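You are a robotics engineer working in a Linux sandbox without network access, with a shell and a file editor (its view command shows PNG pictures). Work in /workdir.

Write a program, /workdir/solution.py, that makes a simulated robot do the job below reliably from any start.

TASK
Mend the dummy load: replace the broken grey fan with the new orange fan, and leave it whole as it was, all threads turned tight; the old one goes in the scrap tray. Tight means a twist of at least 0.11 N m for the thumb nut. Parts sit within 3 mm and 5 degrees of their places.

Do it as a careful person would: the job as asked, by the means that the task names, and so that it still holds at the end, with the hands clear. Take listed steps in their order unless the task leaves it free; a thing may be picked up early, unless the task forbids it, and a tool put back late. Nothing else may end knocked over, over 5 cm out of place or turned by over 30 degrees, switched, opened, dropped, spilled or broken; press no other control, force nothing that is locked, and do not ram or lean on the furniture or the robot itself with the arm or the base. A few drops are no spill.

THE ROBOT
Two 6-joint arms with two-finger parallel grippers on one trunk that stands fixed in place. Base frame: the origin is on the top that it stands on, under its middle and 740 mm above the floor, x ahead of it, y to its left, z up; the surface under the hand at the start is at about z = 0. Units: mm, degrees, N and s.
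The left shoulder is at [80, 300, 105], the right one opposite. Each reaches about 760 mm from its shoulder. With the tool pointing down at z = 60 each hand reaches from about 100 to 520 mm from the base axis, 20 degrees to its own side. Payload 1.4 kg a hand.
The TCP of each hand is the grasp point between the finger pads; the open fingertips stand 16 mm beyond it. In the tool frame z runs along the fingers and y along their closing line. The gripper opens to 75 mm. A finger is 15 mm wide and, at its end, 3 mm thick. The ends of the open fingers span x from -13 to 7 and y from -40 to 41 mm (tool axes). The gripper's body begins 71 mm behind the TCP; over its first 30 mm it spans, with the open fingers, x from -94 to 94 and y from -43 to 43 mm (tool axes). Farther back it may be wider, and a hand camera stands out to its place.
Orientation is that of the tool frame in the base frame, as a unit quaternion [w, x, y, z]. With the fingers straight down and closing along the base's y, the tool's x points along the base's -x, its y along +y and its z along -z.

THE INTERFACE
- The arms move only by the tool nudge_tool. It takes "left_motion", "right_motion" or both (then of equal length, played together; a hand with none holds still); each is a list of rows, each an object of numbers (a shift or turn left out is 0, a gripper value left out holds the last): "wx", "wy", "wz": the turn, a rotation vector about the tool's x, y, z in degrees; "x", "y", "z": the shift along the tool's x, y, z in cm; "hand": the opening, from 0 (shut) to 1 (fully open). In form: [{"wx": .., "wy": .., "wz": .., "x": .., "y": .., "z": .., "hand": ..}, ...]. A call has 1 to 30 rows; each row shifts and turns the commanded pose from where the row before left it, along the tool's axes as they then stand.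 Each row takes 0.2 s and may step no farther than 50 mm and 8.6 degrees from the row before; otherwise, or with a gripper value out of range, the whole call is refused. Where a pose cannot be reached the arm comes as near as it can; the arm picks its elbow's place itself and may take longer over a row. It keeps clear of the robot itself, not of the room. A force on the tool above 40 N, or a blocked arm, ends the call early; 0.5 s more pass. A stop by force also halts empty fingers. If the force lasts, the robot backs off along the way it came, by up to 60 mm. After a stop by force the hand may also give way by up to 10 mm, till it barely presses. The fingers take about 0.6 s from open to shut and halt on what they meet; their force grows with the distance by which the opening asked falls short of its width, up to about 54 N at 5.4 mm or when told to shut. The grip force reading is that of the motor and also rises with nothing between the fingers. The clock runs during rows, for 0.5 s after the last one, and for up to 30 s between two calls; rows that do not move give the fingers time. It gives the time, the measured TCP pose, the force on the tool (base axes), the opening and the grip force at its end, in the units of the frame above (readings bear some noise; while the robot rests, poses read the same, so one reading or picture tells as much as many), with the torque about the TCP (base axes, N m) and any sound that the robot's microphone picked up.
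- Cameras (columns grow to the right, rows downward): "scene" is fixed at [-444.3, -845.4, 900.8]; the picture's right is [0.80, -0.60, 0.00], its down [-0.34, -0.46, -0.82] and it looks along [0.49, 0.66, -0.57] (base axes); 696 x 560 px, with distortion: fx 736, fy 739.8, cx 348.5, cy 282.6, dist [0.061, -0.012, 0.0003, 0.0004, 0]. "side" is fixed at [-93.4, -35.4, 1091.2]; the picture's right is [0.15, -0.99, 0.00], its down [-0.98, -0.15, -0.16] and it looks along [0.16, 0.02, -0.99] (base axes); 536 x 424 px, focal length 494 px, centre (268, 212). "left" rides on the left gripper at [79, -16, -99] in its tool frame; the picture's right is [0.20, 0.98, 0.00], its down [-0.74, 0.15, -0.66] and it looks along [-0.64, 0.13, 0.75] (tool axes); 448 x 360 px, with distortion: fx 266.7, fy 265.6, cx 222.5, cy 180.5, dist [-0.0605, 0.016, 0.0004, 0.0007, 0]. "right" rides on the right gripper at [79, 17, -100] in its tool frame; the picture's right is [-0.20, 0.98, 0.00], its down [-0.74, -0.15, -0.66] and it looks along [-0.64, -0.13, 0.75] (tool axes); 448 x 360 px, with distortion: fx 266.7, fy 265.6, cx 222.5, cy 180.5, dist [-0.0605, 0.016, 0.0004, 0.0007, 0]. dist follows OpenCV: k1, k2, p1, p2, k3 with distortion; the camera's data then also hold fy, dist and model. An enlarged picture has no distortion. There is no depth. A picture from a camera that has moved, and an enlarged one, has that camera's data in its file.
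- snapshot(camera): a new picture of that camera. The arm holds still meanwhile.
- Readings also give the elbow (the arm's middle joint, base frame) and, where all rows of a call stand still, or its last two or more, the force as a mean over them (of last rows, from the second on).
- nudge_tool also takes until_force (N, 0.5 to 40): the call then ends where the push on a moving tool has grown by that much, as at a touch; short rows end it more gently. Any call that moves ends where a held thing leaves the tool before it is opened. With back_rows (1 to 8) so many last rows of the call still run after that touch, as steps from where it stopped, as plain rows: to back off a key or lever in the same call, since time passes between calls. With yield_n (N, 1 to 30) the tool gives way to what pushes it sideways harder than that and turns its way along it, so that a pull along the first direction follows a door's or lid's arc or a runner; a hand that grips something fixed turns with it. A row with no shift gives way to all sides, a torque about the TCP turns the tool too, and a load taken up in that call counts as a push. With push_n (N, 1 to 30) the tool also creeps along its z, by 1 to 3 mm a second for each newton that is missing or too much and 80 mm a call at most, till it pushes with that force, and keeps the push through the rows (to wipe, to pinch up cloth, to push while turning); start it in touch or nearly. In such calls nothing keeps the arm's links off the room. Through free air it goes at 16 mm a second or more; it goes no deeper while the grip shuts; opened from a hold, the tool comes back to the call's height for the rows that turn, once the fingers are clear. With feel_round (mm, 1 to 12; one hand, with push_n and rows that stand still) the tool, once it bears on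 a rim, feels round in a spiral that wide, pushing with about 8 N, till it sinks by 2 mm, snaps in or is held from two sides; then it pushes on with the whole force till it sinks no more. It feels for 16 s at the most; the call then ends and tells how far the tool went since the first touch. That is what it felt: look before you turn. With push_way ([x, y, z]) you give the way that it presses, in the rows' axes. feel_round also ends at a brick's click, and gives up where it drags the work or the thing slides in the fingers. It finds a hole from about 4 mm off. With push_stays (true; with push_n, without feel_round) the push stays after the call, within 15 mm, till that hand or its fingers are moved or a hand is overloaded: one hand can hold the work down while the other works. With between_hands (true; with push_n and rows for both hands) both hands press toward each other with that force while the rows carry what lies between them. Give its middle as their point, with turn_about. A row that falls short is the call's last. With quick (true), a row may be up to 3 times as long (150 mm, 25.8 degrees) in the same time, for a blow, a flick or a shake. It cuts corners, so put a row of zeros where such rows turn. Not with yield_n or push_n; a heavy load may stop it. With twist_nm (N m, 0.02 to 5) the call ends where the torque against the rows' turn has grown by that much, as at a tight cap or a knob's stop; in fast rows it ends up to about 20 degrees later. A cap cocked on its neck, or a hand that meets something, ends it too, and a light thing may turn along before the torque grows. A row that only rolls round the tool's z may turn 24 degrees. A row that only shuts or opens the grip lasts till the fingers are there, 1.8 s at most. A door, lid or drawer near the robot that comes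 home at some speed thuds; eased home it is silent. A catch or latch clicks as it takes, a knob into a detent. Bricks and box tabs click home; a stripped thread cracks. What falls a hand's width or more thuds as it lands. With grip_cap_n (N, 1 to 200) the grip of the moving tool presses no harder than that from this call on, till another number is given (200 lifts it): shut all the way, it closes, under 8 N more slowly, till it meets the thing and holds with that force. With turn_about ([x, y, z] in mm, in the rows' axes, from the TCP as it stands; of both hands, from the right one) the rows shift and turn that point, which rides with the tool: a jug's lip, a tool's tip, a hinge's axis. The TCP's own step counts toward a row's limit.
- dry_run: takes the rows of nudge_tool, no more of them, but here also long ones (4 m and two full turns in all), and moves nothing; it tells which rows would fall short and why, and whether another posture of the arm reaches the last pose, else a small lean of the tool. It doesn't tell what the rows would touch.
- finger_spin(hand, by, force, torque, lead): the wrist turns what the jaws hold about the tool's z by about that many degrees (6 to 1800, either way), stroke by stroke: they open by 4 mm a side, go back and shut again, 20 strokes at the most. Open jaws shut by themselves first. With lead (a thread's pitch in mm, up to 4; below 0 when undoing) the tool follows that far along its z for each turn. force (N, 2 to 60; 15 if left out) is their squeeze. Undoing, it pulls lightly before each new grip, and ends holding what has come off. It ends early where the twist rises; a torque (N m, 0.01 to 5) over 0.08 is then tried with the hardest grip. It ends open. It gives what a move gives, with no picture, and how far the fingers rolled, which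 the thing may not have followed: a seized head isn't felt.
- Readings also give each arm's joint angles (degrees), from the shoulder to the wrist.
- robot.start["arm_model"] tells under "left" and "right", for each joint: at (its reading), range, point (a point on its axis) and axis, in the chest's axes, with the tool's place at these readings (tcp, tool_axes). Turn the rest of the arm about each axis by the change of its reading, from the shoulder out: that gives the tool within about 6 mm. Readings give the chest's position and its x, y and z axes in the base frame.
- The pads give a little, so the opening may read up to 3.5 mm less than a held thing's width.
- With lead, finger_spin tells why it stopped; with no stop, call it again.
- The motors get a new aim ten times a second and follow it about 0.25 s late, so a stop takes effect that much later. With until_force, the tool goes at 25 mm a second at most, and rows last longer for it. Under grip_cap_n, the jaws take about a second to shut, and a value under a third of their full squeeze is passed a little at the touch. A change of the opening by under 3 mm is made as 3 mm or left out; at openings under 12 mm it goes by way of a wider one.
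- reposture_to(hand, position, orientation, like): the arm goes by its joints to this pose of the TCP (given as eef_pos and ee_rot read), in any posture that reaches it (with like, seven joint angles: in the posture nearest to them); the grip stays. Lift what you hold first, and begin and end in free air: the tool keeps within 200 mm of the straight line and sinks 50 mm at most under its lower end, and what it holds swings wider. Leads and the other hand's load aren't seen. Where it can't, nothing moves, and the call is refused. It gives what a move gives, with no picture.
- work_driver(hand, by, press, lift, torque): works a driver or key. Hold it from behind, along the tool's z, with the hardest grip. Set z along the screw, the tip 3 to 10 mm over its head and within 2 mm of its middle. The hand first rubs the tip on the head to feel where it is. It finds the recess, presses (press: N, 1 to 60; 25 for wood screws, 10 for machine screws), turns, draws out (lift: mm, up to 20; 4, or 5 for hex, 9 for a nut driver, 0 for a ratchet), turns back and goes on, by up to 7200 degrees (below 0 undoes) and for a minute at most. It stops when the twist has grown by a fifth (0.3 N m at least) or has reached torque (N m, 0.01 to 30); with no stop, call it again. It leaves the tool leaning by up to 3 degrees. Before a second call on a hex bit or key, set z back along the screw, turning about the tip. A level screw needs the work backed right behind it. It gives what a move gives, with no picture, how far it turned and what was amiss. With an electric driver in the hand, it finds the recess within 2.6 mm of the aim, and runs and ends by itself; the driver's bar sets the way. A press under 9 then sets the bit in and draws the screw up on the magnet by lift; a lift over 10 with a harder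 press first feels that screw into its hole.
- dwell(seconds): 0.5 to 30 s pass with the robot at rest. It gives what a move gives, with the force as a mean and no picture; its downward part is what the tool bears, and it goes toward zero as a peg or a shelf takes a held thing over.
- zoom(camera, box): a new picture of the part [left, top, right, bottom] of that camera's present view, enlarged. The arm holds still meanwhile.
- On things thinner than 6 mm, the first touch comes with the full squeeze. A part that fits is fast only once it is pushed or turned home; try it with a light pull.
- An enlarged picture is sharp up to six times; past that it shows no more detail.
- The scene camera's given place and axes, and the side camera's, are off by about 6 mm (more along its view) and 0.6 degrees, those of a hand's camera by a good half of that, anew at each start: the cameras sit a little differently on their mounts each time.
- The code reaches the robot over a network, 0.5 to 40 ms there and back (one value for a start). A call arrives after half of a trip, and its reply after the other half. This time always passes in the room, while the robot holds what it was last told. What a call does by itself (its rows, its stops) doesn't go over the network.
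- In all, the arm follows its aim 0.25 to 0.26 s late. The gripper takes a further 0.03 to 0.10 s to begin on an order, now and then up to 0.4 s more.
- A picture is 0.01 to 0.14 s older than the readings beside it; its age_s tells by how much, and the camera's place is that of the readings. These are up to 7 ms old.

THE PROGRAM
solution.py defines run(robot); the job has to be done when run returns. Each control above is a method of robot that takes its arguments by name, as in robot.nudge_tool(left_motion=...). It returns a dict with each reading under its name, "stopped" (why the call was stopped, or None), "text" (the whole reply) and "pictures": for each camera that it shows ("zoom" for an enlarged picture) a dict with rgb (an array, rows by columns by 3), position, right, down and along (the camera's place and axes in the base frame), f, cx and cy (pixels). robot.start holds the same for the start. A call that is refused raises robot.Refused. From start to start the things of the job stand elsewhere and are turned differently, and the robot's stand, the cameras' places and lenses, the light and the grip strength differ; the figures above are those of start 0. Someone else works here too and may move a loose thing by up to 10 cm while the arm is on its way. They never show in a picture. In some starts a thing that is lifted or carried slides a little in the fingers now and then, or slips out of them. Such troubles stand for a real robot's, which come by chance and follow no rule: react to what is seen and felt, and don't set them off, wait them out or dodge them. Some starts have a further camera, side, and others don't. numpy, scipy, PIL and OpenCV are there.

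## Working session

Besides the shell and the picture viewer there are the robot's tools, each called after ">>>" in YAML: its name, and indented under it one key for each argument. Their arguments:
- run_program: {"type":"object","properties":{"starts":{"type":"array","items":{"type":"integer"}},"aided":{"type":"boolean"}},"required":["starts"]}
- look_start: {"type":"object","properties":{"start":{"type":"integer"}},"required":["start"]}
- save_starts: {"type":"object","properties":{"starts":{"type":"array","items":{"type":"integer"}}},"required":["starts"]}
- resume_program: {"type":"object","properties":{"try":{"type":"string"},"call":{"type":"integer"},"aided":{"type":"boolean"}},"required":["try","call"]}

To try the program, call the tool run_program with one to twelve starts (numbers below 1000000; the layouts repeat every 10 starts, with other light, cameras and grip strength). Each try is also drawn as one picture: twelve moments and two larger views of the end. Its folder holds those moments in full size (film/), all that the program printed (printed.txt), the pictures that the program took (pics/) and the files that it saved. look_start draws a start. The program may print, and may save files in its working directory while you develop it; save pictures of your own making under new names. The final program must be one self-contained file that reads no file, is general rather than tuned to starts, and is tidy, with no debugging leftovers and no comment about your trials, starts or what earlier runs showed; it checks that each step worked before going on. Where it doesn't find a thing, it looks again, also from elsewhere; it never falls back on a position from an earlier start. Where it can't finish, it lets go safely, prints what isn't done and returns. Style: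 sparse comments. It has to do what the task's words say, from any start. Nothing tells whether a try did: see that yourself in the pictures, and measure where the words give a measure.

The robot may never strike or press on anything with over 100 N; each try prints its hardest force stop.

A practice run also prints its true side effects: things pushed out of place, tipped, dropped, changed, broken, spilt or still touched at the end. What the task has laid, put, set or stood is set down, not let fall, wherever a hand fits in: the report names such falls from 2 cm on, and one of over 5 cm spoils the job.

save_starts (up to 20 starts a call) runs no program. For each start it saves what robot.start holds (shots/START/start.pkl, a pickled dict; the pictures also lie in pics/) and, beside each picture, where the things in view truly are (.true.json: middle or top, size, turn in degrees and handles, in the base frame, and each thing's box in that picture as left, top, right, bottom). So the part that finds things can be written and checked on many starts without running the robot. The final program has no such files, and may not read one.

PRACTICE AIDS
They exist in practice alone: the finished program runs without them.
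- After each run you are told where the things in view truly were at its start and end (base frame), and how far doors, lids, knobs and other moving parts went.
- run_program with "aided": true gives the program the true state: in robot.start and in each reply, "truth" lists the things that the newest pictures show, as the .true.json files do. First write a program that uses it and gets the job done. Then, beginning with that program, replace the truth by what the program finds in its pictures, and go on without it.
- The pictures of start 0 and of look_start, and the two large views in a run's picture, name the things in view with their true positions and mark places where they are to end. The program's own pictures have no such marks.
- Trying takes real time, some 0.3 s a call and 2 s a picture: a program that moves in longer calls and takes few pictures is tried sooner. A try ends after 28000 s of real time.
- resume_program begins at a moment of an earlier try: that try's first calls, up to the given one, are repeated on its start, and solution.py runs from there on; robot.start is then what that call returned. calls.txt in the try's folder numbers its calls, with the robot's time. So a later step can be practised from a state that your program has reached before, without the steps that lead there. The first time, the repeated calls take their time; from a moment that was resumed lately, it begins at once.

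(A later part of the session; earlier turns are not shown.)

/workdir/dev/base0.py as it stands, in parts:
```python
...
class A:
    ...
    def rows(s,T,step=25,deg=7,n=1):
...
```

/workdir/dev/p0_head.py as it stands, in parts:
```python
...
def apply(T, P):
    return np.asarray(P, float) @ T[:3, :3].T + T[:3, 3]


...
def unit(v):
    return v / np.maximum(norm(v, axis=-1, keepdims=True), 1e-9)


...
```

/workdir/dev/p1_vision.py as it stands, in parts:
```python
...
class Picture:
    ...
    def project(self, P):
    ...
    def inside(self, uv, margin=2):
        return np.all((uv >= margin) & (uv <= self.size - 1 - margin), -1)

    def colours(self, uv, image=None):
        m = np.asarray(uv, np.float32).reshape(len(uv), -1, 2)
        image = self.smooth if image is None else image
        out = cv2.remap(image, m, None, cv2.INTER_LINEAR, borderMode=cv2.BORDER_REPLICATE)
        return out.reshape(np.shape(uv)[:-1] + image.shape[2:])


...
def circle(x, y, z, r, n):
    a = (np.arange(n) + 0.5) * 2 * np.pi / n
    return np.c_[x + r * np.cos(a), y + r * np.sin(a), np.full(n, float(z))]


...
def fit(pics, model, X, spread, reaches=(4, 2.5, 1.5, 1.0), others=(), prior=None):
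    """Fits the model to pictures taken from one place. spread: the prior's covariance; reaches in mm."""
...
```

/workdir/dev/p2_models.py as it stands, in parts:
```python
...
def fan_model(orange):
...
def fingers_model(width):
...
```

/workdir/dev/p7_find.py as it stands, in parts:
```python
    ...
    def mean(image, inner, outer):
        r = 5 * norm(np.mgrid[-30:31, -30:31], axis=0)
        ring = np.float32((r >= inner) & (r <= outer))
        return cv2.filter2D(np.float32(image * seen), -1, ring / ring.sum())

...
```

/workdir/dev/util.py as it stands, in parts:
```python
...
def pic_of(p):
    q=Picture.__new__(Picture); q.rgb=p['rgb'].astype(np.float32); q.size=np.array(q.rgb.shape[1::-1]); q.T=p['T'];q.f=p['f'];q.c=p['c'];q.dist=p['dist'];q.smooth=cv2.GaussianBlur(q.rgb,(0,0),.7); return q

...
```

```bash
cd /workdir/dev; sed -n 470,806p p8_job.py; cat x12.py util.py
```

```text
        reach = np.min([norm(spots - arm.chain.base, axis=1) for arm in self.arms], 0)
        cost = norm(spots - thing.X[:2, 3], axis=1) + 3 * np.abs(reach - 280).clip(40)
        goals = np.vstack([turns(x, y, 0) for x, y in spots[np.argsort(cost)[:60:4]]])
        X = pose(R=rot((0, SHY, 0))) @ thing.rests[thing.fallen - 1 if inverted else 0]
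        goals = goals @ raised(X, -apply(X, thing.model.points)[:, 2].min())
        self.set_down(self.fetch(thing, lambda: goals, 7), goals)

    def fetch(self, thing, goals, loss):
        """Gets the thing into a hand that can put it at one of the goals(), regrasping on the table if need be."""
        relays = 0
        for _ in range(8):
            arm = self.holder(thing)
            if arm and self.best_goal(arm, goals()) is not None:
                return arm
            if arm:
                self.set_down(arm, self.parking(thing, arm))
            elif thing.seat is None and np.isinf(self.merits(thing, thing.X[None]).max()):
                self.free_up(thing)
            elif plan := self.plan(thing, goals(), loss if relays < 2 else np.inf):
                self.take(plan[0], thing, plan[1])
            else:
                between = self.relay(thing, goals())
                arm, grasp = self.plan(thing, between, np.inf)
                self.take(arm, thing, grasp)
                if arm.held:
                    relays += 1
                    self.set_down(arm, between)
        raise Trouble(f"the {thing.name} could not be taken")

    def park(self, thing):
        if not self.on_table(thing):
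            goals = self.parking(thing, self.holder(thing) or self.main)
            self.set_down(self.bring(thing, lambda: goals), goals)

    def scrap(self, thing):
        tray = self.room.tray
        places = np.vstack([turns(x, y, TRAY_FLOOR) for x, y in ((0, 0), (18, 0), (-18, 0), (0, 12), (0, -12))])
        places = np.array([X for X in places if np.all(np.abs(apply(X, thing.lattice)[:, :2]) < (60, 50))])
        if not self.in_tray(thing) or np.isfinite(self.merits(thing, thing.X[None]).max()):
            arm = self.bring(thing, lambda: tray.X @ places)
            self.set_down(arm, tray.X @ places, tray)
        if not self.in_tray(thing):
            raise Trouble(f"the {thing.name} is not in the tray")

    # The studs

    def mount(self, thing):
        room, nut = self.room, thing in self.room.nuts
        places = thing.home @ (turns(0, 0, THREAD) if nut else np.eye(4)[None])
        arm = self.bring(thing, lambda: room.load.X @ places)
        merit = room.merit(arm, room.load.X @ places @ inv(thing.in_hand), thing, self.rise(places[0]))
        # A nut is set on with the wrist wound back, so that its first stroke is a long one.
        stroke = np.cumprod([np.isfinite(np.roll(merit, k)) for k in range(min(len(merit), 7))], 0).sum(0)
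        place = places[np.argmax(merit + stroke)]
        entry = STUD_TOP - place[2, 3]
        for _ in range(5):
            self.travel(arm, self.holding(arm, place, entry + 14))
            self.line_up(arm, place, entry + 3)
            self.slide(arm, self.holding(arm, place, entry - 4), 2)
            self.look_in_hand(arm)
            e = self.off(arm, place)
            say('lowered', e, entry, arm.reply[arm.side + '_wrist_force'], brief())
            entered = norm(e[:2]) < 2.5 and (nut or e[2] < entry - 1.3)
            if entered and (self.start_thread if nut else self.seat)(arm, place):
                break
            self.slide(arm, raised(arm.tool, entry + 6 - self.off(arm, place)[2]), 4)
        else:
            raise Trouble(f"the {thing.name} does not go onto the studs")
        self.let_go(arm)
        thing.seat = raised(thing.home, (THREAD - 0.3) * nut)
        if not nut or arm is not self.main:
            self.slide(arm, raised(arm.tool, 25), 8)
            e = self.look_on_load(arm, thing)  # dev
            say('mounted', e, brief())

    def holding(self, arm, place, height):
        """The tool's pose that holds the thing that high over a place on the load."""
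        return self.room.load.X @ raised(place, height) @ inv(arm.held.in_hand)

    def off(self, arm, place):
        """Measures the shift and turn of the held thing from a place on the load."""
        return gap(place, inv(self.look(arm, self.room.load)) @ arm.tool @ arm.held.in_hand)

    def line_up(self, arm, place, height):
        self.look_in_hand(arm)
        if norm(self.off(arm, place)[:2]) > 20:
            raise Lost(self.room.load)
        self.slide(arm, self.holding(arm, place, height + 3), 14)
        self.look(arm, self.room.load)
        for _ in range(5):
            arm.settle(self.holding(arm, place, height), point=arm.held.in_hand[:3, 3], tries=3)
            e = self.off(arm, place)
            say('aligned', e)
            if norm(e[:2]) < 0.7 and abs(e[5]) < 0.8:
                return

    def seat(self, arm, place):
        """Lowers a part along the studs and presses it home."""
        self.slide(arm, self.holding(arm, place, -3), 5)
        for force in (8, 15, 22) if arm.held is self.room.new else (0, 8):
            if force:
                arm.nudge([{"x": 0.0}] * 10, push_n=force, push_way=(-arm.tool[2, :3]).tolist())
            self.look_in_hand(arm)
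            e = self.off(arm, place)
            say('pushed', force, e, arm.reply[arm.side + '_wrist_force'], brief())
            if e[2] < 1.2:
                return True
        return False

    def start_thread(self, arm, place):
        """Gives the nut a first stroke, and tells by a light pull whether the thread has taken."""
        arm.grip(0, 20)
        poses = np.array([self.holding(arm, place @ flat(0, 0, 0, -a), -2) for a in range(0, 204, 7)])
        arm.follow(list(itertools.takewhile(lambda q: arm.slack(q) > 3, arm.chain.solve(poses))), 2, twist_nm=0.15)
        say('started', arm.reply[arm.side + '_wrist_force'], brief())
        return not self.comes_off(arm)

    def over(self, nut, yaw, lift=0.0):
        """The tool's pose for turning the nut."""
        return self.room.load.X @ down(*nut.home[:2, 3], GUARD_TOP + 34 + lift, yaw)

    def roll_range(self, arm, nut):
        """The least and the greatest yaw, in the load's frame, between which the hand can roll on the nut."""
        room = self.room
        middle = arm.chain.bearing((room.load.X @ nut.home)[:3, 3]) - yaw_of(room.load.X)
        yaws = middle + np.arange(-128, 129, 4)
        Q, above = (arm.chain.solve(np.array([self.over(nut, yaw, lift) for yaw in yaws])) for lift in (0, CLEAR))
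        ok = (arm.slack(Q) > 3) & (arm.slack(above) > 3)
        clear = np.where(ok, room.clearance(arm, np.nan_to_num(Q), nut.opening, but=[room.load, *room.parts]), 0)
        for margin in (15, 8, 3):
            runs = [list(run) for good, run in itertools.groupby(range(len(ok)), lambda i: clear[i] > margin) if good]
            run = max(runs, key=len, default=[0])
            if yaws[run[-1]] - yaws[run[0]] > 100:
                break
        return yaws[run[0]], yaws[run[-1]]

    def arc(self, nut, start, end, lift):
        return [self.over(nut, yaw, lift) for yaw in np.linspace(start, end, int(abs(end - start) / 22) + 2)[1:]]

    def roll(self, arm, poses, **options):
        return arm.follow(arm.chain.solve(np.array(poses)), quick=True, **options)

    def yaw_between(self, arm, low, high):
        middle = (low + high) / 2
        return middle + wrap(heading(arm.tool) - yaw_of(self.room.load.X) - middle)

    def reach_nut(self, nut):
        """Brings the open fingers over the nut; gives the arm, the range to roll in and the present yaw."""
        def middle(height):
            T = self.over(nut, np.mean(self.roll_range(arm, nut)), height)
            return T if height <= CLEAR or arm.slack(arm.chain.solve(T)) > 2 else middle(height - 4)

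        arm = self.main = max(self.arms, key=lambda a: np.ptp(self.roll_range(a, nut)) + 150 * (a is self.main))
        T = self.over(nut, 0)
        if norm(gap(arm.tool, T)[:2]) > 5 or arm.tool[2, 3] > T[2, 3] + CLEAR + 5 or arm.tool[2, 2] > -0.99:
            for _ in range(4):
                self.travel(arm, middle(28), nut.opening)
                self.look(arm, nut)
                if norm(gap(arm.tool, middle(28))[:2]) < 20:
                    break
            self.slide(arm, middle(CLEAR))
            self.look(arm, nut)
        low, high = self.roll_range(arm, nut)
        if high - low < 60:
            raise Trouble("the hand has no room to turn a thumb nut")
        return arm, low, high, self.yaw_between(arm, low, high)

    def regrip(self, arm, nut, start, end, force, look):
        """Rolls the open fingers back above the nut, lowers them round its head and shuts them."""
        poses = [self.over(nut, start, CLEAR), *self.arc(nut, start, end, CLEAR)]
        poses += [self.over(nut, end, lift) for lift in (CLEAR, CLEAR / 2, 0)]
        if self.roll(arm, poses, still=2) or norm(gap(arm.tool, poses[-1])[:3]) > 7:
            raise Trouble("the fingers do not get round a thumb nut")
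        if look:
            e = self.look_on_load(arm, nut)  # dev
            say('nut', e, gap(arm.tool, self.over(nut, end)))
        # The fingertips have to stay clear of the guard's dome.
        arm.settle(self.over(nut, end), (3.5, 3.5, 1.4, 3, 3, 5), tries=3)
        say('grip', gap(arm.tool, self.over(nut, end)))
        arm.grip(0, force)
        if not -4.5 < arm.width - nut.width < 2:
            arm.grip(nut.opening)
            raise Lost(self.room.load)

    def unscrew(self, nut):
        """Turns the nut till it is off the thread, and lifts it."""
        arm, low, high, yaw = self.reach_nut(nut)
        for stroke in range(int(6000 / (high - low))):
            self.regrip(arm, nut, yaw, low, 30 if stroke else 200, stroke % 3 == 0)
            if self.roll(arm, self.arc(nut, low, high, 0.5), still=2, twist_nm=0.3 if stroke else 0.5):
                arm.grip(nut.opening)
                raise Trouble("a thumb nut does not turn")
            nut.seat = raised(nut.home, min(nut.seat[2, 3] - GUARD_TOP + PITCH * (high - low) / 360, THREAD))
            yaw, tool = high, arm.tool
            if nut.seat[2, 3] > GUARD_TOP + THREAD - 0.6 and self.comes_off(arm):
                return self.pick_up(arm, nut, tool)
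            arm.grip(nut.opening)
        raise Trouble("a thumb nut does not come off")

    def twist(self, arm):
        """The twist that the fingers put on the nut, less the wrist's own friction."""
        readings = [arm.reply] + [arm.note(self.robot.dwell(seconds=0.5)) for _ in range(2)]
        return np.mean([r[arm.side + "_moment"][2] for r in readings]) - 0.06

    def tighten(self, arm, nut, yaw, low):
        """Turns on in small steps while the twist grows; tells whether it has got high enough."""
        arm.resync()
        arm.grip(0, 200)
        for step in range(15):
            if yaw < low + 4:
                return False
            yaw -= 4
            arm.follow(arm.chain.solve(np.array([self.over(nut, yaw + a) for a in (2, 0)])))
            twist = self.twist(arm)
            say('twist', yaw - low, twist, (arm.aim - arm.q)[5])
            if twist > TWIST or (step > 3 and twist < 0.05):
                return twist > TWIST
        return False

    def screw(self, nut):
        """Turns the nut till it is tight, as felt twice with the wrist at different rolls."""
        arm, low, high, yaw = self.reach_nut(nut)
        tight = 0
        for stroke in range(int(7200 / (high - low))):
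            start = high if not tight or yaw < (low + high) / 2 else (low + yaw) / 2
            self.regrip(arm, nut, yaw, start, 20, stroke % 3 == 0)
            stopped = tight or self.roll(arm, self.arc(nut, start, low, -0.5), twist_nm=0.12)
            tight = tight + 1 if stopped and self.tighten(arm, nut, self.yaw_between(arm, low, high), low) else 0
            if stopped:
                arm.resync()
            arm.grip(nut.opening)
            yaw = self.yaw_between(arm, low, high)
            nut.seat = raised(nut.home, max(nut.seat[2, 3] - GUARD_TOP - PITCH * (start - yaw) / 360, 0))
            if tight == 2:
                self.slide(arm, raised(arm.tool, 20), 12)
                e = self.look_on_load(arm, nut)
                say('tight', e, brief())
                if e[2] < 3.3:
                    return
                self.unscrew(nut)
                raise Trouble("a thumb nut has jammed on its way down")
        raise Trouble("a thumb nut does not get tight")

    def choose_main(self):
        spans = [min(np.ptp(self.roll_range(arm, nut)) for nut in self.room.nuts)
                 - norm(self.room.load.X[:2, 3] - arm.chain.base) / 5 for arm in self.arms]
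        self.main = self.arms[int(np.argmax(spans))]

    # The steps

    def take_off(self, nut):
        if nut.seat is not None:
            self.unscrew(nut)
        self.park(nut)

    def put_on(self, thing):
        if thing.seat is None:
            self.mount(thing)
        if thing in self.room.nuts:
            self.screw(thing)

    def steps(self):
        room = self.room
        return [("find the things", self.survey),
                *((f"take off thumb nut {i + 1}", self.take_off, nut) for i, nut in enumerate(room.nuts)),
                ("take off the guard", self.park, room.guard),
                ("put the grey fan in the tray", self.scrap, room.old),
                ("fit the orange fan", self.put_on, room.new),
                ("fit the guard", self.put_on, room.guard),
                *((f"fit and tighten thumb nut {i + 1}", self.put_on, nut) for i, nut in enumerate(room.nuts))]

    def back_off(self):
        for arm in self.arms:
            if arm.calibrated and arm.tool[2, 3] < 135:
                if not arm.held and 10 < arm.width < 65:
                    arm.grip(arm.width + 10)
                self.lift(arm, min(35, 140 - arm.tool[2, 3]))

    def recover(self, thing):
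        room, arm = self.room, self.main
        if thing.home is not None and thing.X is not None and room.load.X is not None:
            if norm(gap(room.load.X @ thing.home, thing.X)[:2]) < 12:
                arm = min(self.arms, key=lambda a: norm(gap(a.tool, thing.X)[:3]))
                thing.seat = raised(thing.home, THREAD * (thing in room.nuts))
                try:
                    self.look_on_load(arm, thing)
                    return
                except Lost as lost:
                    if lost.thing is room.load:
                        thing.seat = None
        self.seek(thing)

    def insist(self, step, *things):
        lost = None
        self.room.keep_off(MARGIN)
        for attempt in range(9):
            try:
                if attempt:
                    self.back_off()
                if lost:
                    self.recover(lost)
                    lost = None
                return step(*things)
            except (Trouble, self.robot.Refused) as trouble:
                say('TROUBLE', repr(trouble), traceback.format_exc(limit=-3), brief())
                if attempt == 8:
                    raise
                lost = getattr(trouble, "thing", lost)

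    def withdraw(self, arm):
        """Puts down what the hand still holds, and takes it away from the work."""
        if arm.held:
            self.set_down(arm, self.parking(arm.held, arm))
        if arm.calibrated:
            self.back_off()
            self.rest(arm, self.room.other(arm).joints)

    def do(self):
        steps = self.steps()
        try:
            while steps:
                self.insist(*steps[0][1:])
                say('done', steps[0][0], brief()); checkpoint(self, str(len(self.steps()) - len(steps)))
                steps.pop(0)
            print("Done: the orange fan is in, the guard and the nuts are back on, the grey fan is in the tray.")
        except Exception as trouble:
            say('FAILED', traceback.format_exc(limit=-3))
            print(f"Stopped, as {trouble}. Not done:", ", ".join(step[0] for step in steps) + ".")
        for arm in self.arms:
            try:
                self.insist(self.withdraw, arm)
            except Exception as trouble:
                print(f"The {arm.side} hand stays where it is, as {trouble}.")


def run(robot):
    Job(robot).do()
# turns the orange fan upside down first, then does the job
_seek=Job.seek
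def seek(s,thing,pics=None):
    _seek(s,thing,pics)
    if pics is None:
        key={'thumb nut':'thumb nut','guard':'white fan guard','grey fan':'broken grey fan','orange fan':'new orange fan'}.get(thing.name)
        print(f'#{PROXY.n} found k{thing.fallen} {apply(thing.X,thing.model.centre).round()} tilt {tilt_of(thing.X):.0f} truth',[(t['centre'],t['tilt']) for t in PROXY.truth if t['name']==key and 'centre' in t],end=' ')
Job.seek=seek
_tip=Job.tip_up
def tip_up(s,t):
    _tip(s,t); print(f'#{PROXY.n} tipped k{t.fallen}',[(x['centre'],x['tilt']) for x in PROXY.truth if x['name']=='new orange fan' and 'centre' in x])
Job.tip_up=tip_up
def run(robot):
    W=time.time(); robot=begin(robot); j=Job(robot); r=j.room
    j.insist(j.survey); real=r.new; F=down(0,0,25)
    j.insist(lambda: j.reach_round(*(lambda p:(p[0],real,p[1]))(j.plan(real,real.X[None],np.inf)))); j.back_off()
    fake=Thing('orange fan',Model((0,0,10)).plus(real.model,F),real.tint,360,60,real.holds[0],real.home); fake.may_fall((90,180),-90)
    fake.X,fake.doubt=real.X@inv(F),KNOWN
    def swap(a,b):
        r.new=b; r.parts[r.parts.index(a)]=b; r.things[r.things.index(a)]=b
    swap(real,fake)
    def flip():
        while fake.fallen: j.tip_up(fake)
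    j.insist(flip); swap(fake,real); real.X=flat(*fake.X[:2,3]); real.doubt=VAGUE
    j.back_off(); checkpoint(j,'flipped')
    first=[1]
    def go():
        if first: first.pop(); raise Lost(real)
        goals=j.parking(real,j.main); j.set_down(j.bring(real,lambda:goals),goals)
    j.insist(go); print('RIGHTED',brief())
    for arm in j.arms: j.insist(j.withdraw,arm)
    print(f'wall {time.time()-W:.0f} cpu {time.process_time():.0f}')
import pickle, glob, json, time, sys
np.set_printoptions(precision=2,suppress=True,linewidth=200)
def overlay(pic,items,z=2):
    im=cv2.resize(np.clip(pic.rgb,0,255).astype(np.uint8)[:,:,::-1],None,fx=z,fy=z,interpolation=cv2.INTER_CUBIC).copy()
    for it in items:
        model,X=it[:2]; others=it[2] if len(it)>2 else ()
        E,uv,n=in_picture(pic,model.edges(X,pic.eye,others),X)
        if not len(E): continue
        off,clear=find_edges(pic,E,uv,n,2)
        for p,o,c in zip(uv,off,clear):
            q=((p+.5)*z-.5)*16
            cv2.circle(im,(int(q[0]),int(q[1])),18,(0,255,255) if (abs(o)<1 and c>.3) else (255,0,255),-1,cv2.LINE_AA,4)
    return im
def sheet(ims,name,cols=2):
    h=max(i.shape[0] for i in ims);w=max(i.shape[1] for i in ims)
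    ims=[cv2.copyMakeBorder(i,0,h-i.shape[0],0,w-i.shape[1],0) for i in ims]
    while len(ims)%cols: ims.append(np.zeros_like(ims[0]))
    cv2.imwrite(name,np.vstack([np.hstack(ims[i:i+cols]) for i in range(0,len(ims),cols)]))
def true_pose(o,name,k=0):
    t=[t for t in o['truth'] if t['name']==name and 'centre' in t][k]
    X=flat(*t['centre'][:2],t['foot_top_z'][0],t['yaw'])
    return X@flat(0,3.5) if name in('new orange fan','broken grey fan') else X
def rpose(o,h):
    q=o[h+'_ee_rot']; return pose(o[h+'_eef_pos'],Rotation.from_quat([q[1],q[2],q[3],q[0]]).as_matrix())
def calib(s,h):
    p=Picture(s['pictures'][h]); p.T=inv(rpose(s,h))@p.T; M=fingers_model(75)
    f=max((fit([p],M,X,[3]*3+[.3]*3,(4,3,2,1),prior=np.eye(4)) for X in sweep(p,M,[np.eye(4)],10)),key=lambda f:f.share)
    return inv(f.X)@p.T

def start_of(n):
    s=pickle.load(open(f'/workdir/shots/{n}/start.pkl','rb'))
    s['truth']=list({(t['name'],str(t.get('centre'))):t for f in glob.glob(f'/workdir/shots/{n}/pics/*.true.json') for t in json.load(open(f))['things']}.values())
    return s
def load_fit(path):
    d=pickle.load(open(path,'rb'))
    pics=[]
    for p in d['pics']:
        q=Picture.__new__(Picture); q.rgb=p['rgb'].astype(np.float32); q.size=np.array(q.rgb.shape[1::-1]); q.T=p['T'];q.f=p['f'];q.c=p['c'];q.dist=p['dist'];q.smooth=cv2.GaussianBlur(q.rgb,(0,0),.7); pics.append(q)
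    d['pics']=pics; return d
def pic_of(p):
    q=Picture.__new__(Picture); q.rgb=p['rgb'].astype(np.float32); q.size=np.array(q.rgb.shape[1::-1]); q.T=p['T'];q.f=p['f'];q.c=p['c'];q.dist=p['dist'];q.smooth=cv2.GaussianBlur(q.rgb,(0,0),.7); return q

def tilt_of(T): return np.degrees(np.arccos(np.clip(T[2,2],-1,1)))
```

```bash
cd /workdir; ls runs | tail -20; ls runs/038_start16* runs/038_start16*/fits | head -80; cat dev/harness.py
```

```text
036_start11
036_start12
036_start15
036_start17
036_start19
037_start70
037_start71
037_start72
037_start73
037_start74
037_start75
037_start76
037_start77
037_start78
037_start79
038_start13
038_start16
038_start17
038_start18
038_start19
runs/038_start16:
calls.txt
cp_flipped.pkl
film
film.png
fits
moves.txt
pics
printed.txt
solution.py

runs/038_start16/fits:
0009_001_measure.jpg
0009_001_measure.pkl
0012_002_measure.jpg
0012_002_measure.pkl
0014_003_measure.jpg
0014_003_measure.pkl
0018_004_measure.jpg
0018_004_measure.pkl
0020_005_measure.jpg
0020_005_measure.pkl
0023_006_in_hand.jpg
0023_006_in_hand.pkl
0025_007_in_hand.jpg
0025_007_in_hand.pkl
0032_008_measure.jpg
0032_008_measure.pkl
0034_009_measure.jpg
0034_009_measure.pkl
0036_010_measure.jpg
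0036_010_measure.pkl
0040_011_measure.jpg
0040_011_measure.pkl
0043_012_measure.jpg
0043_012_measure.pkl
0046_013_in_hand.jpg
0046_013_in_hand.pkl
0048_014_in_hand.jpg
0048_014_in_hand.pkl
0056_015_measure.jpg
0056_015_measure.pkl
0058_016_measure.jpg
0058_016_measure.pkl
0060_017_measure.jpg
0060_017_measure.pkl
0063_018_in_hand.jpg
0063_018_in_hand.pkl
0065_019_in_hand.jpg
0065_019_in_hand.pkl
0072_020_measure.jpg
0072_020_measure.pkl
0074_021_measure.jpg
0074_021_measure.pkl
0076_022_measure.jpg
0076_022_measure.pkl
0080_023_measure.jpg
0080_023_measure.pkl
0083_024_in_hand.jpg
0083_024_in_hand.pkl
0085_025_in_hand.jpg
0085_025_in_hand.pkl
0110_026_measure.jpg
0110_026_measure.pkl
0112_027_measure.jpg
0112_027_measure.pkl
0114_028_measure.jpg
0114_028_measure.pkl
0117_029_measure.jpg
0117_029_measure.pkl
0120_030_in_hand.jpg
0120_030_in_hand.pkl
0122_031_in_hand.jpg
0122_031_in_hand.pkl
0129_032_measure.jpg
0129_032_measure.pkl
0132_033_measure.jpg
0132_033_measure.pkl
0134_034_measure.jpg
0134_034_measure.pkl

# ======== development harness ========
import os, types, sys, pickle, time, json, traceback
np.set_printoptions(precision=2,suppress=True,linewidth=220)
_m=types.ModuleType(__name__); 
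class Proxy:
    """Counts and logs the calls."""
    def __init__(s,robot): s._r=robot; s.start=robot.start; s.Refused=robot.Refused; s.n=0; s.h='left'; s.truth=robot.start.get('truth'); s.t=0
    def __reduce__(s): return (_proxy,())
    def __getattr__(s,name):
        def f(**k):
            s.n+=1
            o=getattr(s._r,name)(**k)
            if 'truth' in o: s.truth=o['truth']
            s.t=o.get('time_s',s.t)
            if name not in('zoom','snapshot','dry_run'):
                h=s.h=k.get('hand') or ('left' if 'left_motion' in k else 'right' if 'right_motion' in k else s.h)
                extra={a:b for a,b in o.items() if not a.startswith(('left_','right_','chest','left j','right j')) and a not in('text','truth','pictures','time_s','stops so far') and not a.startswith('stopped ') and b}
                opts={a:b for a,b in k.items() if not a.endswith('_motion') and a not in('hand','position','orientation','like')}
                CALLS.write(f"#{s.n} t={s.t:.1f} {name} {h} rows={len(k.get(h+'_motion',[]))} {opts} p={o[h+'_eef_pos']} q={o[h+'_joint angles']} F={o[h+'_wrist_force']} M={o[h+'_moment']} w={o[h+'_gripper_width']} g={o[h+'_grip_force']} {extra}\n"); CALLS.flush()
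                if extra and 'torque grew' not in str(extra): print(f"   #{s.n} {name} {opts} w={o[h+'_gripper_width']} {str(list(extra.values())[0])[:110]}")
            return o
        return f
def _proxy(): return PROXY
def tilt_of(T): return np.degrees(np.arccos(np.clip(T[2,2],-1,1)))
def begin(robot):
    global PROXY,CALLS
    CALLS=open('moves.txt','w'); PROXY=Proxy(robot); os.makedirs('fits',exist_ok=True)
    _m.__dict__.update(globals()); sys.modules[__name__]=_m
    return PROXY
def checkpoint(job,name):
    pickle.dump((job,PROXY.n),open(f'cp_{name}.pkl','wb')); print(f'[{name} #{PROXY.n} t={PROXY.t:.0f}]',end=' ')
def restore(path):
    job,PROXY.n=pickle.load(open(path,'rb')); return job
def overlay(pic,items,z=2):
    im=cv2.resize(np.clip(pic.rgb,0,255).astype(np.uint8)[:,:,::-1],None,fx=z,fy=z,interpolation=cv2.INTER_CUBIC).copy()
    for model,X,others in items:
        E,uv,n=in_picture(pic,model.edges(X,pic.eye,others),X)
        if not len(E): continue
        off,clear=find_edges(pic,E,uv,n,2)
        for p,o,c in zip(uv,off,clear):
            q=((p+.5)*z-.5)*16
            cv2.circle(im,(int(q[0]),int(q[1])),14,(0,255,255) if (abs(o)<1 and c>.3) else (255,0,255),-1,cv2.LINE_AA,4)
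    return im
_match=Eyes.match; NFIT=[0]
def match_logged(self,pics,model,guess,spread,others,least=0.55):
    t=time.process_time(); f=_match(self,pics,model,guess,spread,others,least); NFIT[0]+=1
    who=sys._getframe(1).f_code.co_name; name=f'fits/{PROXY.n:04d}_{NFIT[0]:03d}_{who}'
    CALLS.write(f"    fit {name} share={f.share:.2f} n={f.count} d={gap(guess@pose(model.centre),f.X@pose(model.centre))} sd={np.sqrt(np.diag(f.cov))} cpu={time.process_time()-t:.1f}\n")
    cv2.imwrite(name+'.jpg',overlay(pics[0],[(model,f.X,others)]))
    pickle.dump(dict(pics=[dict(rgb=p.rgb.astype(np.uint8),T=p.T,f=p.f,c=p.c,dist=p.dist) for p in pics],guess=guess,spread=spread,X=f.X,share=f.share,tool=others[0][1] if others else None,others=[o[1] for o in others]),open(name+'.pkl','wb'))
    return f
Eyes.match=match_logged
def true_pose(o,name,k=0):
    t=[t for t in o if t['name']==name and 'centre' in t][k]
    X=flat(*t['centre'][:2],t['foot_top_z'][0],t['yaw'])
    return X@flat(0,3.5) if name in('new orange fan','broken grey fan') else X
QUIET=('crept','grip','identify','nut','pull','alike','hover','at 5','aligned','lowered','down','started','pushed','mounted','twist','bare','done','survey')
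def say(*a):
    print(f'#{PROXY.n}',*(a[:2] if a[0] in('TROUBLE','tight') else a)) if a[0] not in QUIET else 0; CALLS.write('  '+' '.join(str(x) for x in a)+'\n')
def brief():
    return ' '.join(f"{t['name'].split()[-2][:3]}{[int(v) for v in t['centre']]}y{t['yaw']:.0f}t{t['tilt']}".replace(' ','') for t in PROXY.truth or [] if 'centre' in t and t['name'] not in('fan leaflet',))
def truth_survey(j,robot):
    r=j.room; rng=np.random.default_rng(1)
    for t,name in((r.load,'dummy load'),(r.new,'new orange fan'),(r.tray,'scrap tray'),(r.leaflet,'fan leaflet')):
        if any(x['name']==name for x in robot.truth): t.X=true_pose(robot.truth,name)@flat(*rng.normal(0,5,2),0,rng.normal(0,2))
    r.table=table_outline([Picture(robot.start['pictures']['scene'])],r.load.X[:2,3])
    j.eyes.move_anchor(r.load.X,VAGUE); j.choose_main()
```

```bash
cd /workdir; for s in 13 16 18 19; do echo "== $s"; grep -h "    fit " runs/038_start$s/moves.txt | awk '{print $2,$3,$4}' | sed 's/fits\///' | awk '{split($2,a,"="); if (a[2]<0.6) printf "%s %s %s; ", $1,$2,$3}'; echo; done; cat dev/sheet.py; cut -c1-260 runs/038_start16/printed.txt | head -40
```

```text
== 13
0061_017_measure share=0.46 n=159; 0100_022_measure share=0.54 n=97; 0118_023_measure share=0.40 n=268; 0132_024_measure share=0.52 n=255; 0141_026_measure share=0.42 n=160; 0160_027_measure share=0.40 n=267; 0174_028_measure share=0.53 n=255; 0187_031_measure share=0.37 n=216; 0203_032_measure share=0.52 n=254; 
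== 16
0085_025_in_hand share=0.55 n=108; 
== 18
0122_030_measure share=0.58 n=92; 0128_032_measure share=0.33 n=217; 0141_034_measure share=0.37 n=172; 0162_036_measure share=0.47 n=108; 0180_038_measure share=0.46 n=99; 0197_040_measure share=0.45 n=101; 0213_041_measure share=0.45 n=154; 0228_042_measure share=0.44 n=166; 0243_043_measure share=0.59 n=118; 0245_044_measure share=0.34 n=116; 
== 19
0067_019_measure share=0.45 n=218; 0108_026_measure share=0.12 n=102; 0134_027_measure share=0.39 n=239; 0154_028_measure share=0.35 n=246; 0172_030_measure share=0.37 n=217; 0192_031_measure share=0.40 n=223; 0212_032_measure share=0.40 n=160; 0230_034_measure share=0.32 n=165; 0250_035_measure share=0.34 n=193; 
import sys,cv2,numpy as np
out=sys.argv[1]; cols=int(sys.argv[2]); ims=[cv2.imread(f) for f in sys.argv[3:]]
h=max(i.shape[0] for i in ims);w=max(i.shape[1] for i in ims)
ims=[cv2.copyMakeBorder(i,0,h-i.shape[0],0,w-i.shape[1],0) for i in ims]
while len(ims)%cols: ims.append(np.zeros_like(ims[0]))
cv2.imwrite(out,np.vstack([np.hstack(ims[i:i+cols]) for i in range(0,len(ims),cols)]))
#54 tipped k1 [([253.0, -479.0, 34.0], 90)]
#91 tipped k0 [([313.0, -479.0, 13.0], 180)]
[flipped #92 t=122] #92 TROUBLE Lost('the orange fan is not where it was')
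#108 found k2 [ 322. -477.   10.] tilt 180 truth [([313.0, -479.0, 13.0], 180)]    #145 nudge_tool {} w=22.9 stopped in row 4 (right hand): the held thing left the tool; the commanded pose is now the measured one
#145 TROUBLE Lost('the orange fan is not where it was')
#160 found k2 [ 289. -482.   10.] tilt 180 truth [([281.0, -486.0, 13.0], 180)]    #180 nudge_tool {} w=23.7 stopped in row 18 (right hand): the held thing left the tool; the commanded pose is now the measured one
#180 TROUBLE Lost('the orange fan is not where it was')
#188 found k0 [ 288. -530.   15.] tilt 0 truth [([281.0, -535.0, 13.0], 180)] RIGHTED dum[170,-21,41]y-119t0 ora[262,-139,13]y-30t180 fan[170,-21,81]y-119t0 thu[160,13,88]y-119t0 thu[179,-55,88]y-119t0 gre[167,-20,61]y-119t0 scr[256,260,14]y-82t0
wall 639 cpu 155
```

```bash
cd /workdir; f=runs/038_start; python3 dev/sheet.py v/side1.jpg 3 ${f}13/fits/0061_017_measure.jpg ${f}13/fits/0118_023_measure.jpg ${f}13/fits/0132_024_measure.jpg ${f}19/fits/0067_019_measure.jpg ${f}18/fits/0162_036_measure.jpg ${f}19/fits/0154_028_measure.jpg; python3 -c "
import cv2; im=cv2.imread('v/side1.jpg'); print(im.shape); s=1700/im.shape[1]; cv2.imwrite('v/side1.jpg',cv2.resize(im,None,fx=s,fy=s,interpolation=cv2.INTER_AREA))"
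```

```text
(1432, 2688, 3)
```

View /workdir/v/side1.jpg

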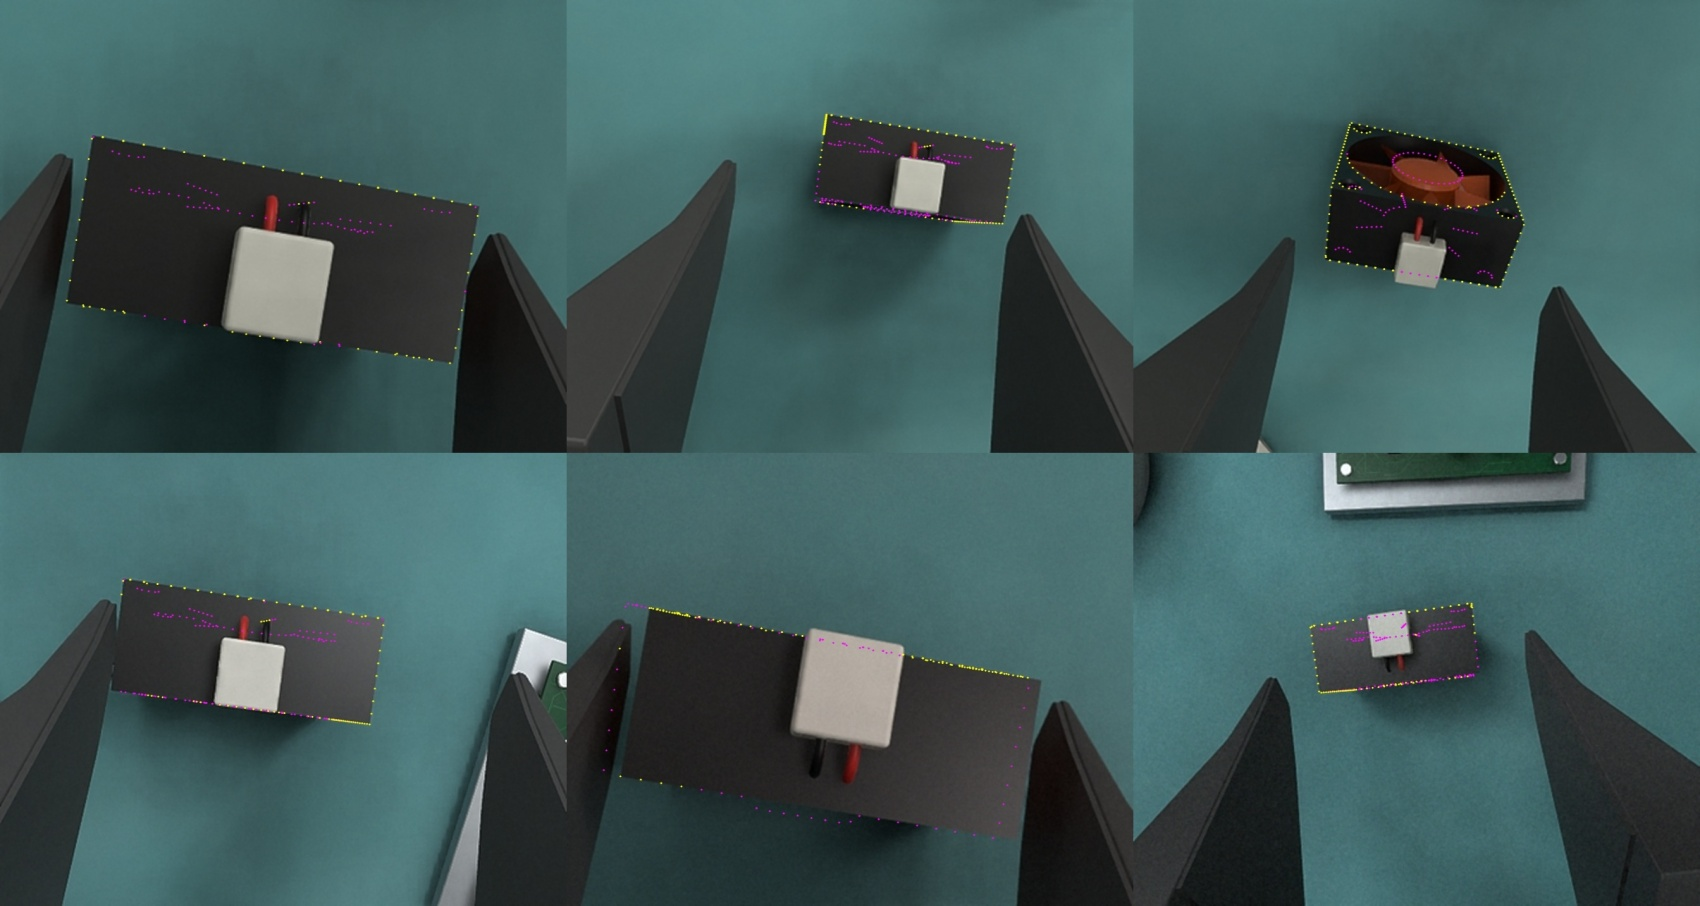

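```bash
cd /workdir; ls runs/038_start16/fits/*.jpg | tail -14; grep -n "identify\|alike" runs/038_start16/moves.txt | tail -22 | cut -c1-200; f=runs/038_start16/fits; python3 dev/sheet.py v/up1.jpg 3 $(ls $f/*.jpg | tail -12 | sed -n '1p;3p;5p;8p;10p;12p'); python3 -c "
import cv2; im=cv2.imread('v/up1.jpg'); s=1700/im.shape[1]; cv2.imwrite('v/up1.jpg',cv2.resize(im,None,fx=s,fy=s,interpolation=cv2.INTER_AREA))"
```

```text
runs/038_start16/fits/0144_037_in_hand.jpg
runs/038_start16/fits/0162_038_measure.jpg
runs/038_start16/fits/0164_039_measure.jpg
runs/038_start16/fits/0168_040_measure.jpg
runs/038_start16/fits/0171_041_measure.jpg
runs/038_start16/fits/0174_042_measure.jpg
runs/038_start16/fits/0179_043_in_hand.jpg
runs/038_start16/fits/0190_044_measure.jpg
runs/038_start16/fits/0192_045_measure.jpg
runs/038_start16/fits/0196_046_measure.jpg
runs/038_start16/fits/0198_047_measure.jpg
runs/038_start16/fits/0201_048_in_hand.jpg
runs/038_start16/fits/0204_049_in_hand.jpg
runs/038_start16/fits/0211_050_measure.jpg
239:  identify orange fan right [ 290. -485.    0.] 0.5462397263877998 207 [ 286.79 -483.93   25.26] 178.87795857339313 158.55145036082283 0.3359222412109375 0.3359222412109375 1
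240:  identify orange fan side [ 270. -495.    0.] 0.5889169836100306 298 [ 273.84 -490.5     0.  ] 0.0 20.21826902482983 0.2701416015625 0.2701416015625 1
241:  identify orange fan scene [ 285. -480.    0.] 0.6838936795602736 298 [ 279.69 -489.89    0.  ] 0.0 20.334685249708155 0.12542724609375 0.12542724609375 1
245:  alike 0.6222848288089826 0.537714578195444
246:  alike 0.6222848288089826 0.5282354681690374
247:  alike 0.6222848288089826 0.5648426575259455
248:  alike 0.6222848288089826 0.5778663174337001
249:  alike 0.6222848288089826 0.5858859182760656
250:  alike 0.6222848288089826 0.5683255517620297
251:  alike 0.6222848288089826 0.5884322299208985
290:  identify orange fan right [ 285. -530.    0.] 0.6822013306952128 297 [ 288.46 -530.13    0.  ] 0.0 -31.252168910829624 0.186309814453125 0.186309814453125 1
291:  identify orange fan right [ 285. -530.    0.] 0.22358071447583616 216 [ 295.85 -512.58   30.  ] 90.0 168.36558055441387 0.238494873046875 0.238494873046875 1
292:  identify orange fan right [ 285. -530.    0.] 0.6602015966474122 223 [ 288.11 -531.15   25.  ] 180.0 0.0 0.2324981689453125 0.2324981689453125 1
293:  identify orange fan right [ 285. -530.    0.] 0.6021218745663814 298 [ 286.77 -534.71    2.16] 1.5875985830051151 -31.28772756858786 0.186676025390625 0.186676025390625 1
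294:  identify orange fan side [ 280. -530.    0.] 0.487506612493482 294 [ 272.78 -537.91    0.  ] 1.7075472925031877e-06 58.33360940905865 0.141143798828125 0.141143798828125 1
298:  alike 0.603027374210424 0.5628492639114604
299:  alike 0.603027374210424 0.5784367460932407
300:  alike 0.603027374210424 0.6019203715345215
301:  alike 0.603027374210424 0.6101844162194138
302:  alike 0.603027374210424 0.5316812366157421
303:  alike 0.603027374210424 0.5534306839419847
304:  alike 0.603027374210424 0.5284694443385188
```

View /workdir/v/up1.jpg

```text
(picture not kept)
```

```bash
cd /workdir; cat dev/mk; ls -d runs/*/fits | wc -l; ls runs/*/fits/*.pkl | wc -l; cat > dev/hub.py <<'EOF'
M=fan_model(True); G=fan_model(False); rows=[]
files=sorted(glob.glob('/workdir/runs/0[23]*/fits/*.pkl'))
files=files[int(sys.argv[1])::2]
for f in files:
    if '/038_' in f: continue
    d=pickle.load(open(f,'rb')); p=d['pics'][0]; X=d['X']
    if d['share']<0.55 or X[2,2]<0.9: continue
    pic=pic_of(p)
    P=apply(X,circle(0,0,18,19,24)); uv=pic.project(P)
    if not pic.inside(uv).all(): continue
    c=pic.colours(uv[:,None])[:,0]
    if np.mean((c[:,0]>1.6*c[:,1])&(c[:,1]>1.05*c[:,2]))<0.25: continue
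    others=[(fingers_model(65),d['tool'])] if d['tool'] is not None else []
    g=fit([pic],M,X,[.3]*6,(1,),others)
    if g.share<0.55 or abs(g.share-d['share'])>0.1: continue
    Q=apply(X,np.vstack([circle(0,0,21.7,r,8) for r in(3,6,9)])); c=np.median(pic.colours(pic.project(Q)[:,None])[:,0],0)
    rows.append((f,*c,unit(pic.eye-Q[0])@X[:3,2],g.share))
pickle.dump(rows,open(f'/workdir/v/hub{sys.argv[1]}.pkl','wb')); print(len(rows))
EOF
(dev/mk dev/hub.py 0 & sleep 1; dev/mk dev/hub.py 1; wait) 2>&1 | tail -5
```

```text
#!/bin/bash
# usage: dev/mk script.py  -> runs the library parts + util + script
cd /workdir; cat dev/p[0-8]_*.py dev/util.py "$1" > /tmp/run_$$.py; shift; python3 /tmp/run_$$.py "$@"; rm /tmp/run_$$.py
93
5665
235
254
```

```bash
cd /workdir; cat > /tmp/h.py <<'EOF'
import pickle,numpy as np
np.set_printoptions(precision=2,suppress=True,linewidth=200)
R=pickle.load(open('v/hub0.pkl','rb'))+pickle.load(open('v/hub1.pkl','rb'))
A=np.array([r[1:] for r in R]); ratio=(A[:,0]-A[:,2])/(A[:,0]+A[:,2])
print(len({r[0].split('/')[3] for r in R}),'runs; warmth pct',np.percentile(ratio,[0,1,5,25,50,100]),'r',np.percentile(A[:,0],[0,1,50,100]))
for i in np.argsort(ratio)[:8]: print(R[i][0][14:],A[i],ratio[i].round(2))
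EOF
python3 /tmp/h.py
cat > dev/t.py <<'EOF'
for f in sorted(glob.glob('/workdir/runs/038_start1[67]/fits/*.pkl')):
    d=pickle.load(open(f,'rb')); pic=pic_of(d['pics'][0]); X=d['X']
    out=[]
    for z,s in((21.7,1),(0,-1)):
        Q=apply(X,np.vstack([circle(0,0,z,r,8) for r in(3,6,9)])); k=s*unit(pic.eye-Q[0])@X[:3,2]
        if k>.4: c=np.median(pic.colours(pic.project(Q)[:,None])[:,0],0); out.append(f'{s} {(c[0]-c[2])/(c[0]+c[2]):.2f}')
    print(f[23:25]+'/'+f.split('/')[-1][:4],*out,end=' | ')
EOF
dev/mk dev/t.py
```

```text
40 runs; warmth pct [-0.12 -0.09  0.09  0.61  0.66  0.77] r [  8.59  22.8  132.72 221.53]
036_start17/fits/0317_079_in_hand.pkl [ 8.59 10.41 11.02  0.8   0.58] -0.12
036_start17/fits/0270_058_in_hand.pkl [11.31 12.87 13.69  0.8   0.59] -0.1
036_start17/fits/0278_062_in_hand.pkl [10.69 12.13 12.85  0.8   0.59] -0.09
036_start17/fits/0255_053_measure.pkl [22.87 25.9  27.47  0.88  0.63] -0.09
036_start17/fits/0264_056_measure.pkl [22.33 25.32 26.59  0.8   0.64] -0.09
036_start17/fits/0267_057_in_hand.pkl [22.26 25.02 26.49  0.8   0.64] -0.09
036_start17/fits/0261_055_measure.pkl [25.   27.86 29.19  0.8   0.64] -0.08
036_start17/fits/0257_054_measure.pkl [27.29 30.22 31.7   0.85  0.61] -0.07
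16/0009 1 0.71 | 16/0012 -1 0.68 | 16/0014 -1 0.70 | 16/0018 -1 0.70 | 16/0020 -1 0.72 | 16/0023 -1 0.72 | 16/0025 -1 0.54 | 16/0032 -1 0.66 | 16/0034 -1 0.52 | 16/0036 -1 0.50 | 16/0040 -1 0.55 | 16/0043 -1 0.54 | 16/0046 -1 0.55 | 16/0048 -1 0.60 | 16/0056 | 16/0058 -1 0.51 | 16/0060 -1 0.52 | 16/0063 -1 0.55 | 16/0065 -1 0.51 | 16/0072 -1 0.55 | 16/0074 | 16/0076 | 16/0080 | 16/0083 | 16/0085 | 16/0110 -1 -0.00 | 16/0112 -1 0.00 | 16/0114 -1 0.01 | 16/0117 -1 0.01 | 16/0120 -1 0.00 | 16/0122 -1 -0.01 | 16/0129 -1 -0.00 | 16/0132 -1 0.01 | 16/0134 -1 0.01 | 16/0138 -1 0.01 | 16/0141 -1 0.02 | 16/0144 -1 0.01 | 16/0162 -1 0.01 | 16/0164 -1 0.02 | 16/0168 -1 -0.00 | 16/0171 -1 -0.00 | 16/0174 -1 -0.00 | 16/0179 -1 0.01 | 16/0190 1 -0.00 | 16/0192 1 0.01 | 16/0196 1 0.01 | 16/0198 1 0.01 | 16/0201 1 0.02 | 16/0204 1 0.00 | 16/0211 1 0.00 | 17/0009 1 0.65 | 17/0011 1 0.64 | 17/0015 1 0.63 | 17/0018 1 0.64 | 17/0021 1 0.65 | 17/0024 -1 0.51 | 17/0026 -1 0.52 | 17/0030 -1 0.53 | 17/0033 -1 0.52 | 17/0036 -1 0.52 | 17/0040 -1 0.49 | 17/0043 -1 0.48 | 17/0051 | 17/0053 -1 0.52 | 17/0057 -1 0.53 | 17/0060 -1 0.53 | 17/0062 -1 0.53 | 17/0065 -1 0.48 | 17/0067 -1 0.56 | 17/0074 -1 0.57 | 17/0076 | 17/0108 | 17/0110 | 17/0112 | 17/0114 | 17/0117 | 17/0120 | 17/0122 | 17/0147 -1 -0.06 | 17/0149 -1 -0.06 | 17/0153 -1 -0.06 | 17/0156 -1 -0.05 | 17/0159 -1 -0.06 | 17/0164 -1 -0.05 | 17/0167 -1 -0.12 | 17/0175 | 17/0177 -1 -0.26 | 17/0181 -1 -0.25 | 17/0183 -1 -0.24 | 17/0186 -1 -0.30 | 17/0188 -1 -0.26 | 17/0195 -1 -0.21 | 17/0197 | 17/0199 | 17/0202 | 17/0205 | 17/0208 | 17/0217 1 0.66 | 17/0219 1 0.66 | 17/0223 1 0.66 | 17/0225 1 0.66 | 17/0228 1 0.65 | 17/0230 1 0.70 | 17/0238 1 0.66 | 
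```

```bash
cd /workdir; cat >> /tmp/h.py <<'EOF'
import collections
D=collections.defaultdict(list)
for r,q in zip(R,ratio):
    if q<0.42: D[r[0].split('/')[3]].append((r[0].split('/')[-1][:4],round(float(q),2),int(r[1])))
for k,v in D.items(): print(k,v)
EOF
python3 /tmp/h.py | tail -n +10; tail -30 runs/036_start17/solution.py | head -30; cut -c1-250 runs/036_start17/printed.txt | tail -12
```

```text
021_start30 [('0183', 0.11, 113), ('0229', 0.39, 112)]
021_start32 [('0196', 0.19, 110), ('0233', 0.37, 188)]
021_start37 [('0179', 0.39, 157), ('0183', 0.29, 221), ('0176', 0.09, 120), ('0181', 0.37, 186), ('0186', 0.28, 174)]
022_start40 [('0183', 0.11, 92)]
022_start43 [('0178', 0.05, 95)]
022_start44 [('0174', 0.03, 67)]
022_start45 [('0181', 0.1, 109)]
022_start48 [('0201', 0.08, 97), ('0208', 0.08, 97)]
022_start49 [('0186', 0.35, 136), ('0176', 0.05, 75), ('0183', 0.05, 106)]
023_start50 [('0180', 0.06, 102), ('0201', 0.38, 97)]
023_start51 [('0203', 0.07, 107)]
023_start52 [('0187', 0.09, 79), ('0223', 0.32, 114)]
023_start53 [('0190', 0.01, 84)]
023_start54 [('0187', 0.08, 88)]
023_start56 [('0196', 0.06, 120)]
025_start60 [('0231', 0.42, 114), ('0184', 0.09, 60), ('0191', 0.09, 88)]
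025_start61 [('0189', 0.08, 98), ('0197', 0.32, 143), ('0204', 0.31, 135), ('0252', 0.37, 147), ('0195', 0.34, 156), ('0201', 0.31, 153), ('0207', 0.3, 144)]
025_start62 [('0231', 0.33, 179), ('0213', 0.33, 137), ('0221', 0.34, 135), ('0225', 0.34, 152)]
025_start66 [('0203', 0.09, 121)]
036_start17 [('0255', -0.09, 22), ('0261', -0.08, 24), ('0267', -0.09, 22), ('0317', -0.12, 8), ('0257', -0.07, 27), ('0264', -0.09, 22), ('0270', -0.1, 11), ('0278', -0.09, 10)]
022_start41 [('0179', 0.08, 109)]
022_start46 [('0230', 0.13, 112)]
023_start55 [('0184', 0.12, 98)]
023_start57 [('0181', 0.06, 79)]
023_start58 [('0177', 0.09, 105)]
023_start59 [('0223', 0.1, 96)]
025_start63 [('0184', 0.09, 107)]
025_start64 [('0202', 0.12, 104)]
025_start65 [('0193', 0.04, 105)]
025_start67 [('0173', 0.09, 107)]
025_start68 [('0179', 0.11, 112)]
025_start69 [('0182', 0.11, 80), ('0189', 0.11, 104)]
        key={'thumb nut':'thumb nut','guard':'white fan guard','grey fan':'broken grey fan','orange fan':'new orange fan'}.get(thing.name)
        print(f'#{PROXY.n} found k{thing.fallen} {apply(thing.X,thing.model.centre).round()} tilt {tilt_of(thing.X):.0f} truth',[(t['centre'],t['tilt']) for t in PROXY.truth if t['name']==key and 'centre' in t],end=' ')
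Job.seek=seek
STEP=[0]
_cp=checkpoint
def checkpoint(job,name):
    STEP[0]=int(name)+1; _cp(job,name)
_id=Job.identify
def identify(s,*a):
    if time.time()-T0[0]>1100: raise RuntimeError('too slow')
    return _id(s,*a)
Job.identify=identify; T0=[0]
_mount=Job.mount; LATE={'orange fan':1,'guard':1}
_holding=Job.holding
def holding(s,arm,place,height):
    if sys._getframe(1).f_code.co_name=='mount' and LATE.get(arm.held.name):
        LATE[arm.held.name]=0; LEFT[arm.held.name,STEP[0]]=1; SPAN[:]=.6,.95
    return _holding(s,arm,place,height)
Job.holding=holding; SPAN=[.05,.6]
def run(robot):
    W=time.time(); robot=begin(robot); j=Job(robot)
    RNG[0]=np.random.default_rng(int(robot.start['left_wrist_force'][0]*10+robot.start['left_eef_pos'][0]*10+1000))
    LEFT.update({('guard',3):1,('grey fan',4):1,('orange fan',5):0,('guard',6):0,('thumb nut',2):1}); T0[0]=W
    steps=Job.steps; n=len(steps(j))
    insist=Job.insist
    def short(s,step,*things):
        if STEP[0]>=7 and step.__name__=='put_on': return
        return insist(s,step,*things)
    Job.insist=short
    j.do(); print(f'wall {time.time()-W:.0f} cpu {time.process_time():.0f}')
  File "solution.py", line 2164, in seek
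    _seek(s,thing,pics)
    ~~~~~^^^^^^^^^^^^^^
  File "solution.py", line 1378, in seek
    likely = self.identify(thing, camera, pic, x, y, strayed and camera in self.hands and rank < 2)
  File "solution.py", line 2175, in identify
    if time.time()-T0[0]>1100: raise RuntimeError('too slow')
                               ^^^^^^^^^^^^^^^^^^^^^^^^^^^^^^
RuntimeError: too slow

Stopped, as too slow. Not done: fit the guard, fit and tighten thumb nut 1, fit and tighten thumb nut 2.
wall 1136 cpu 113
```

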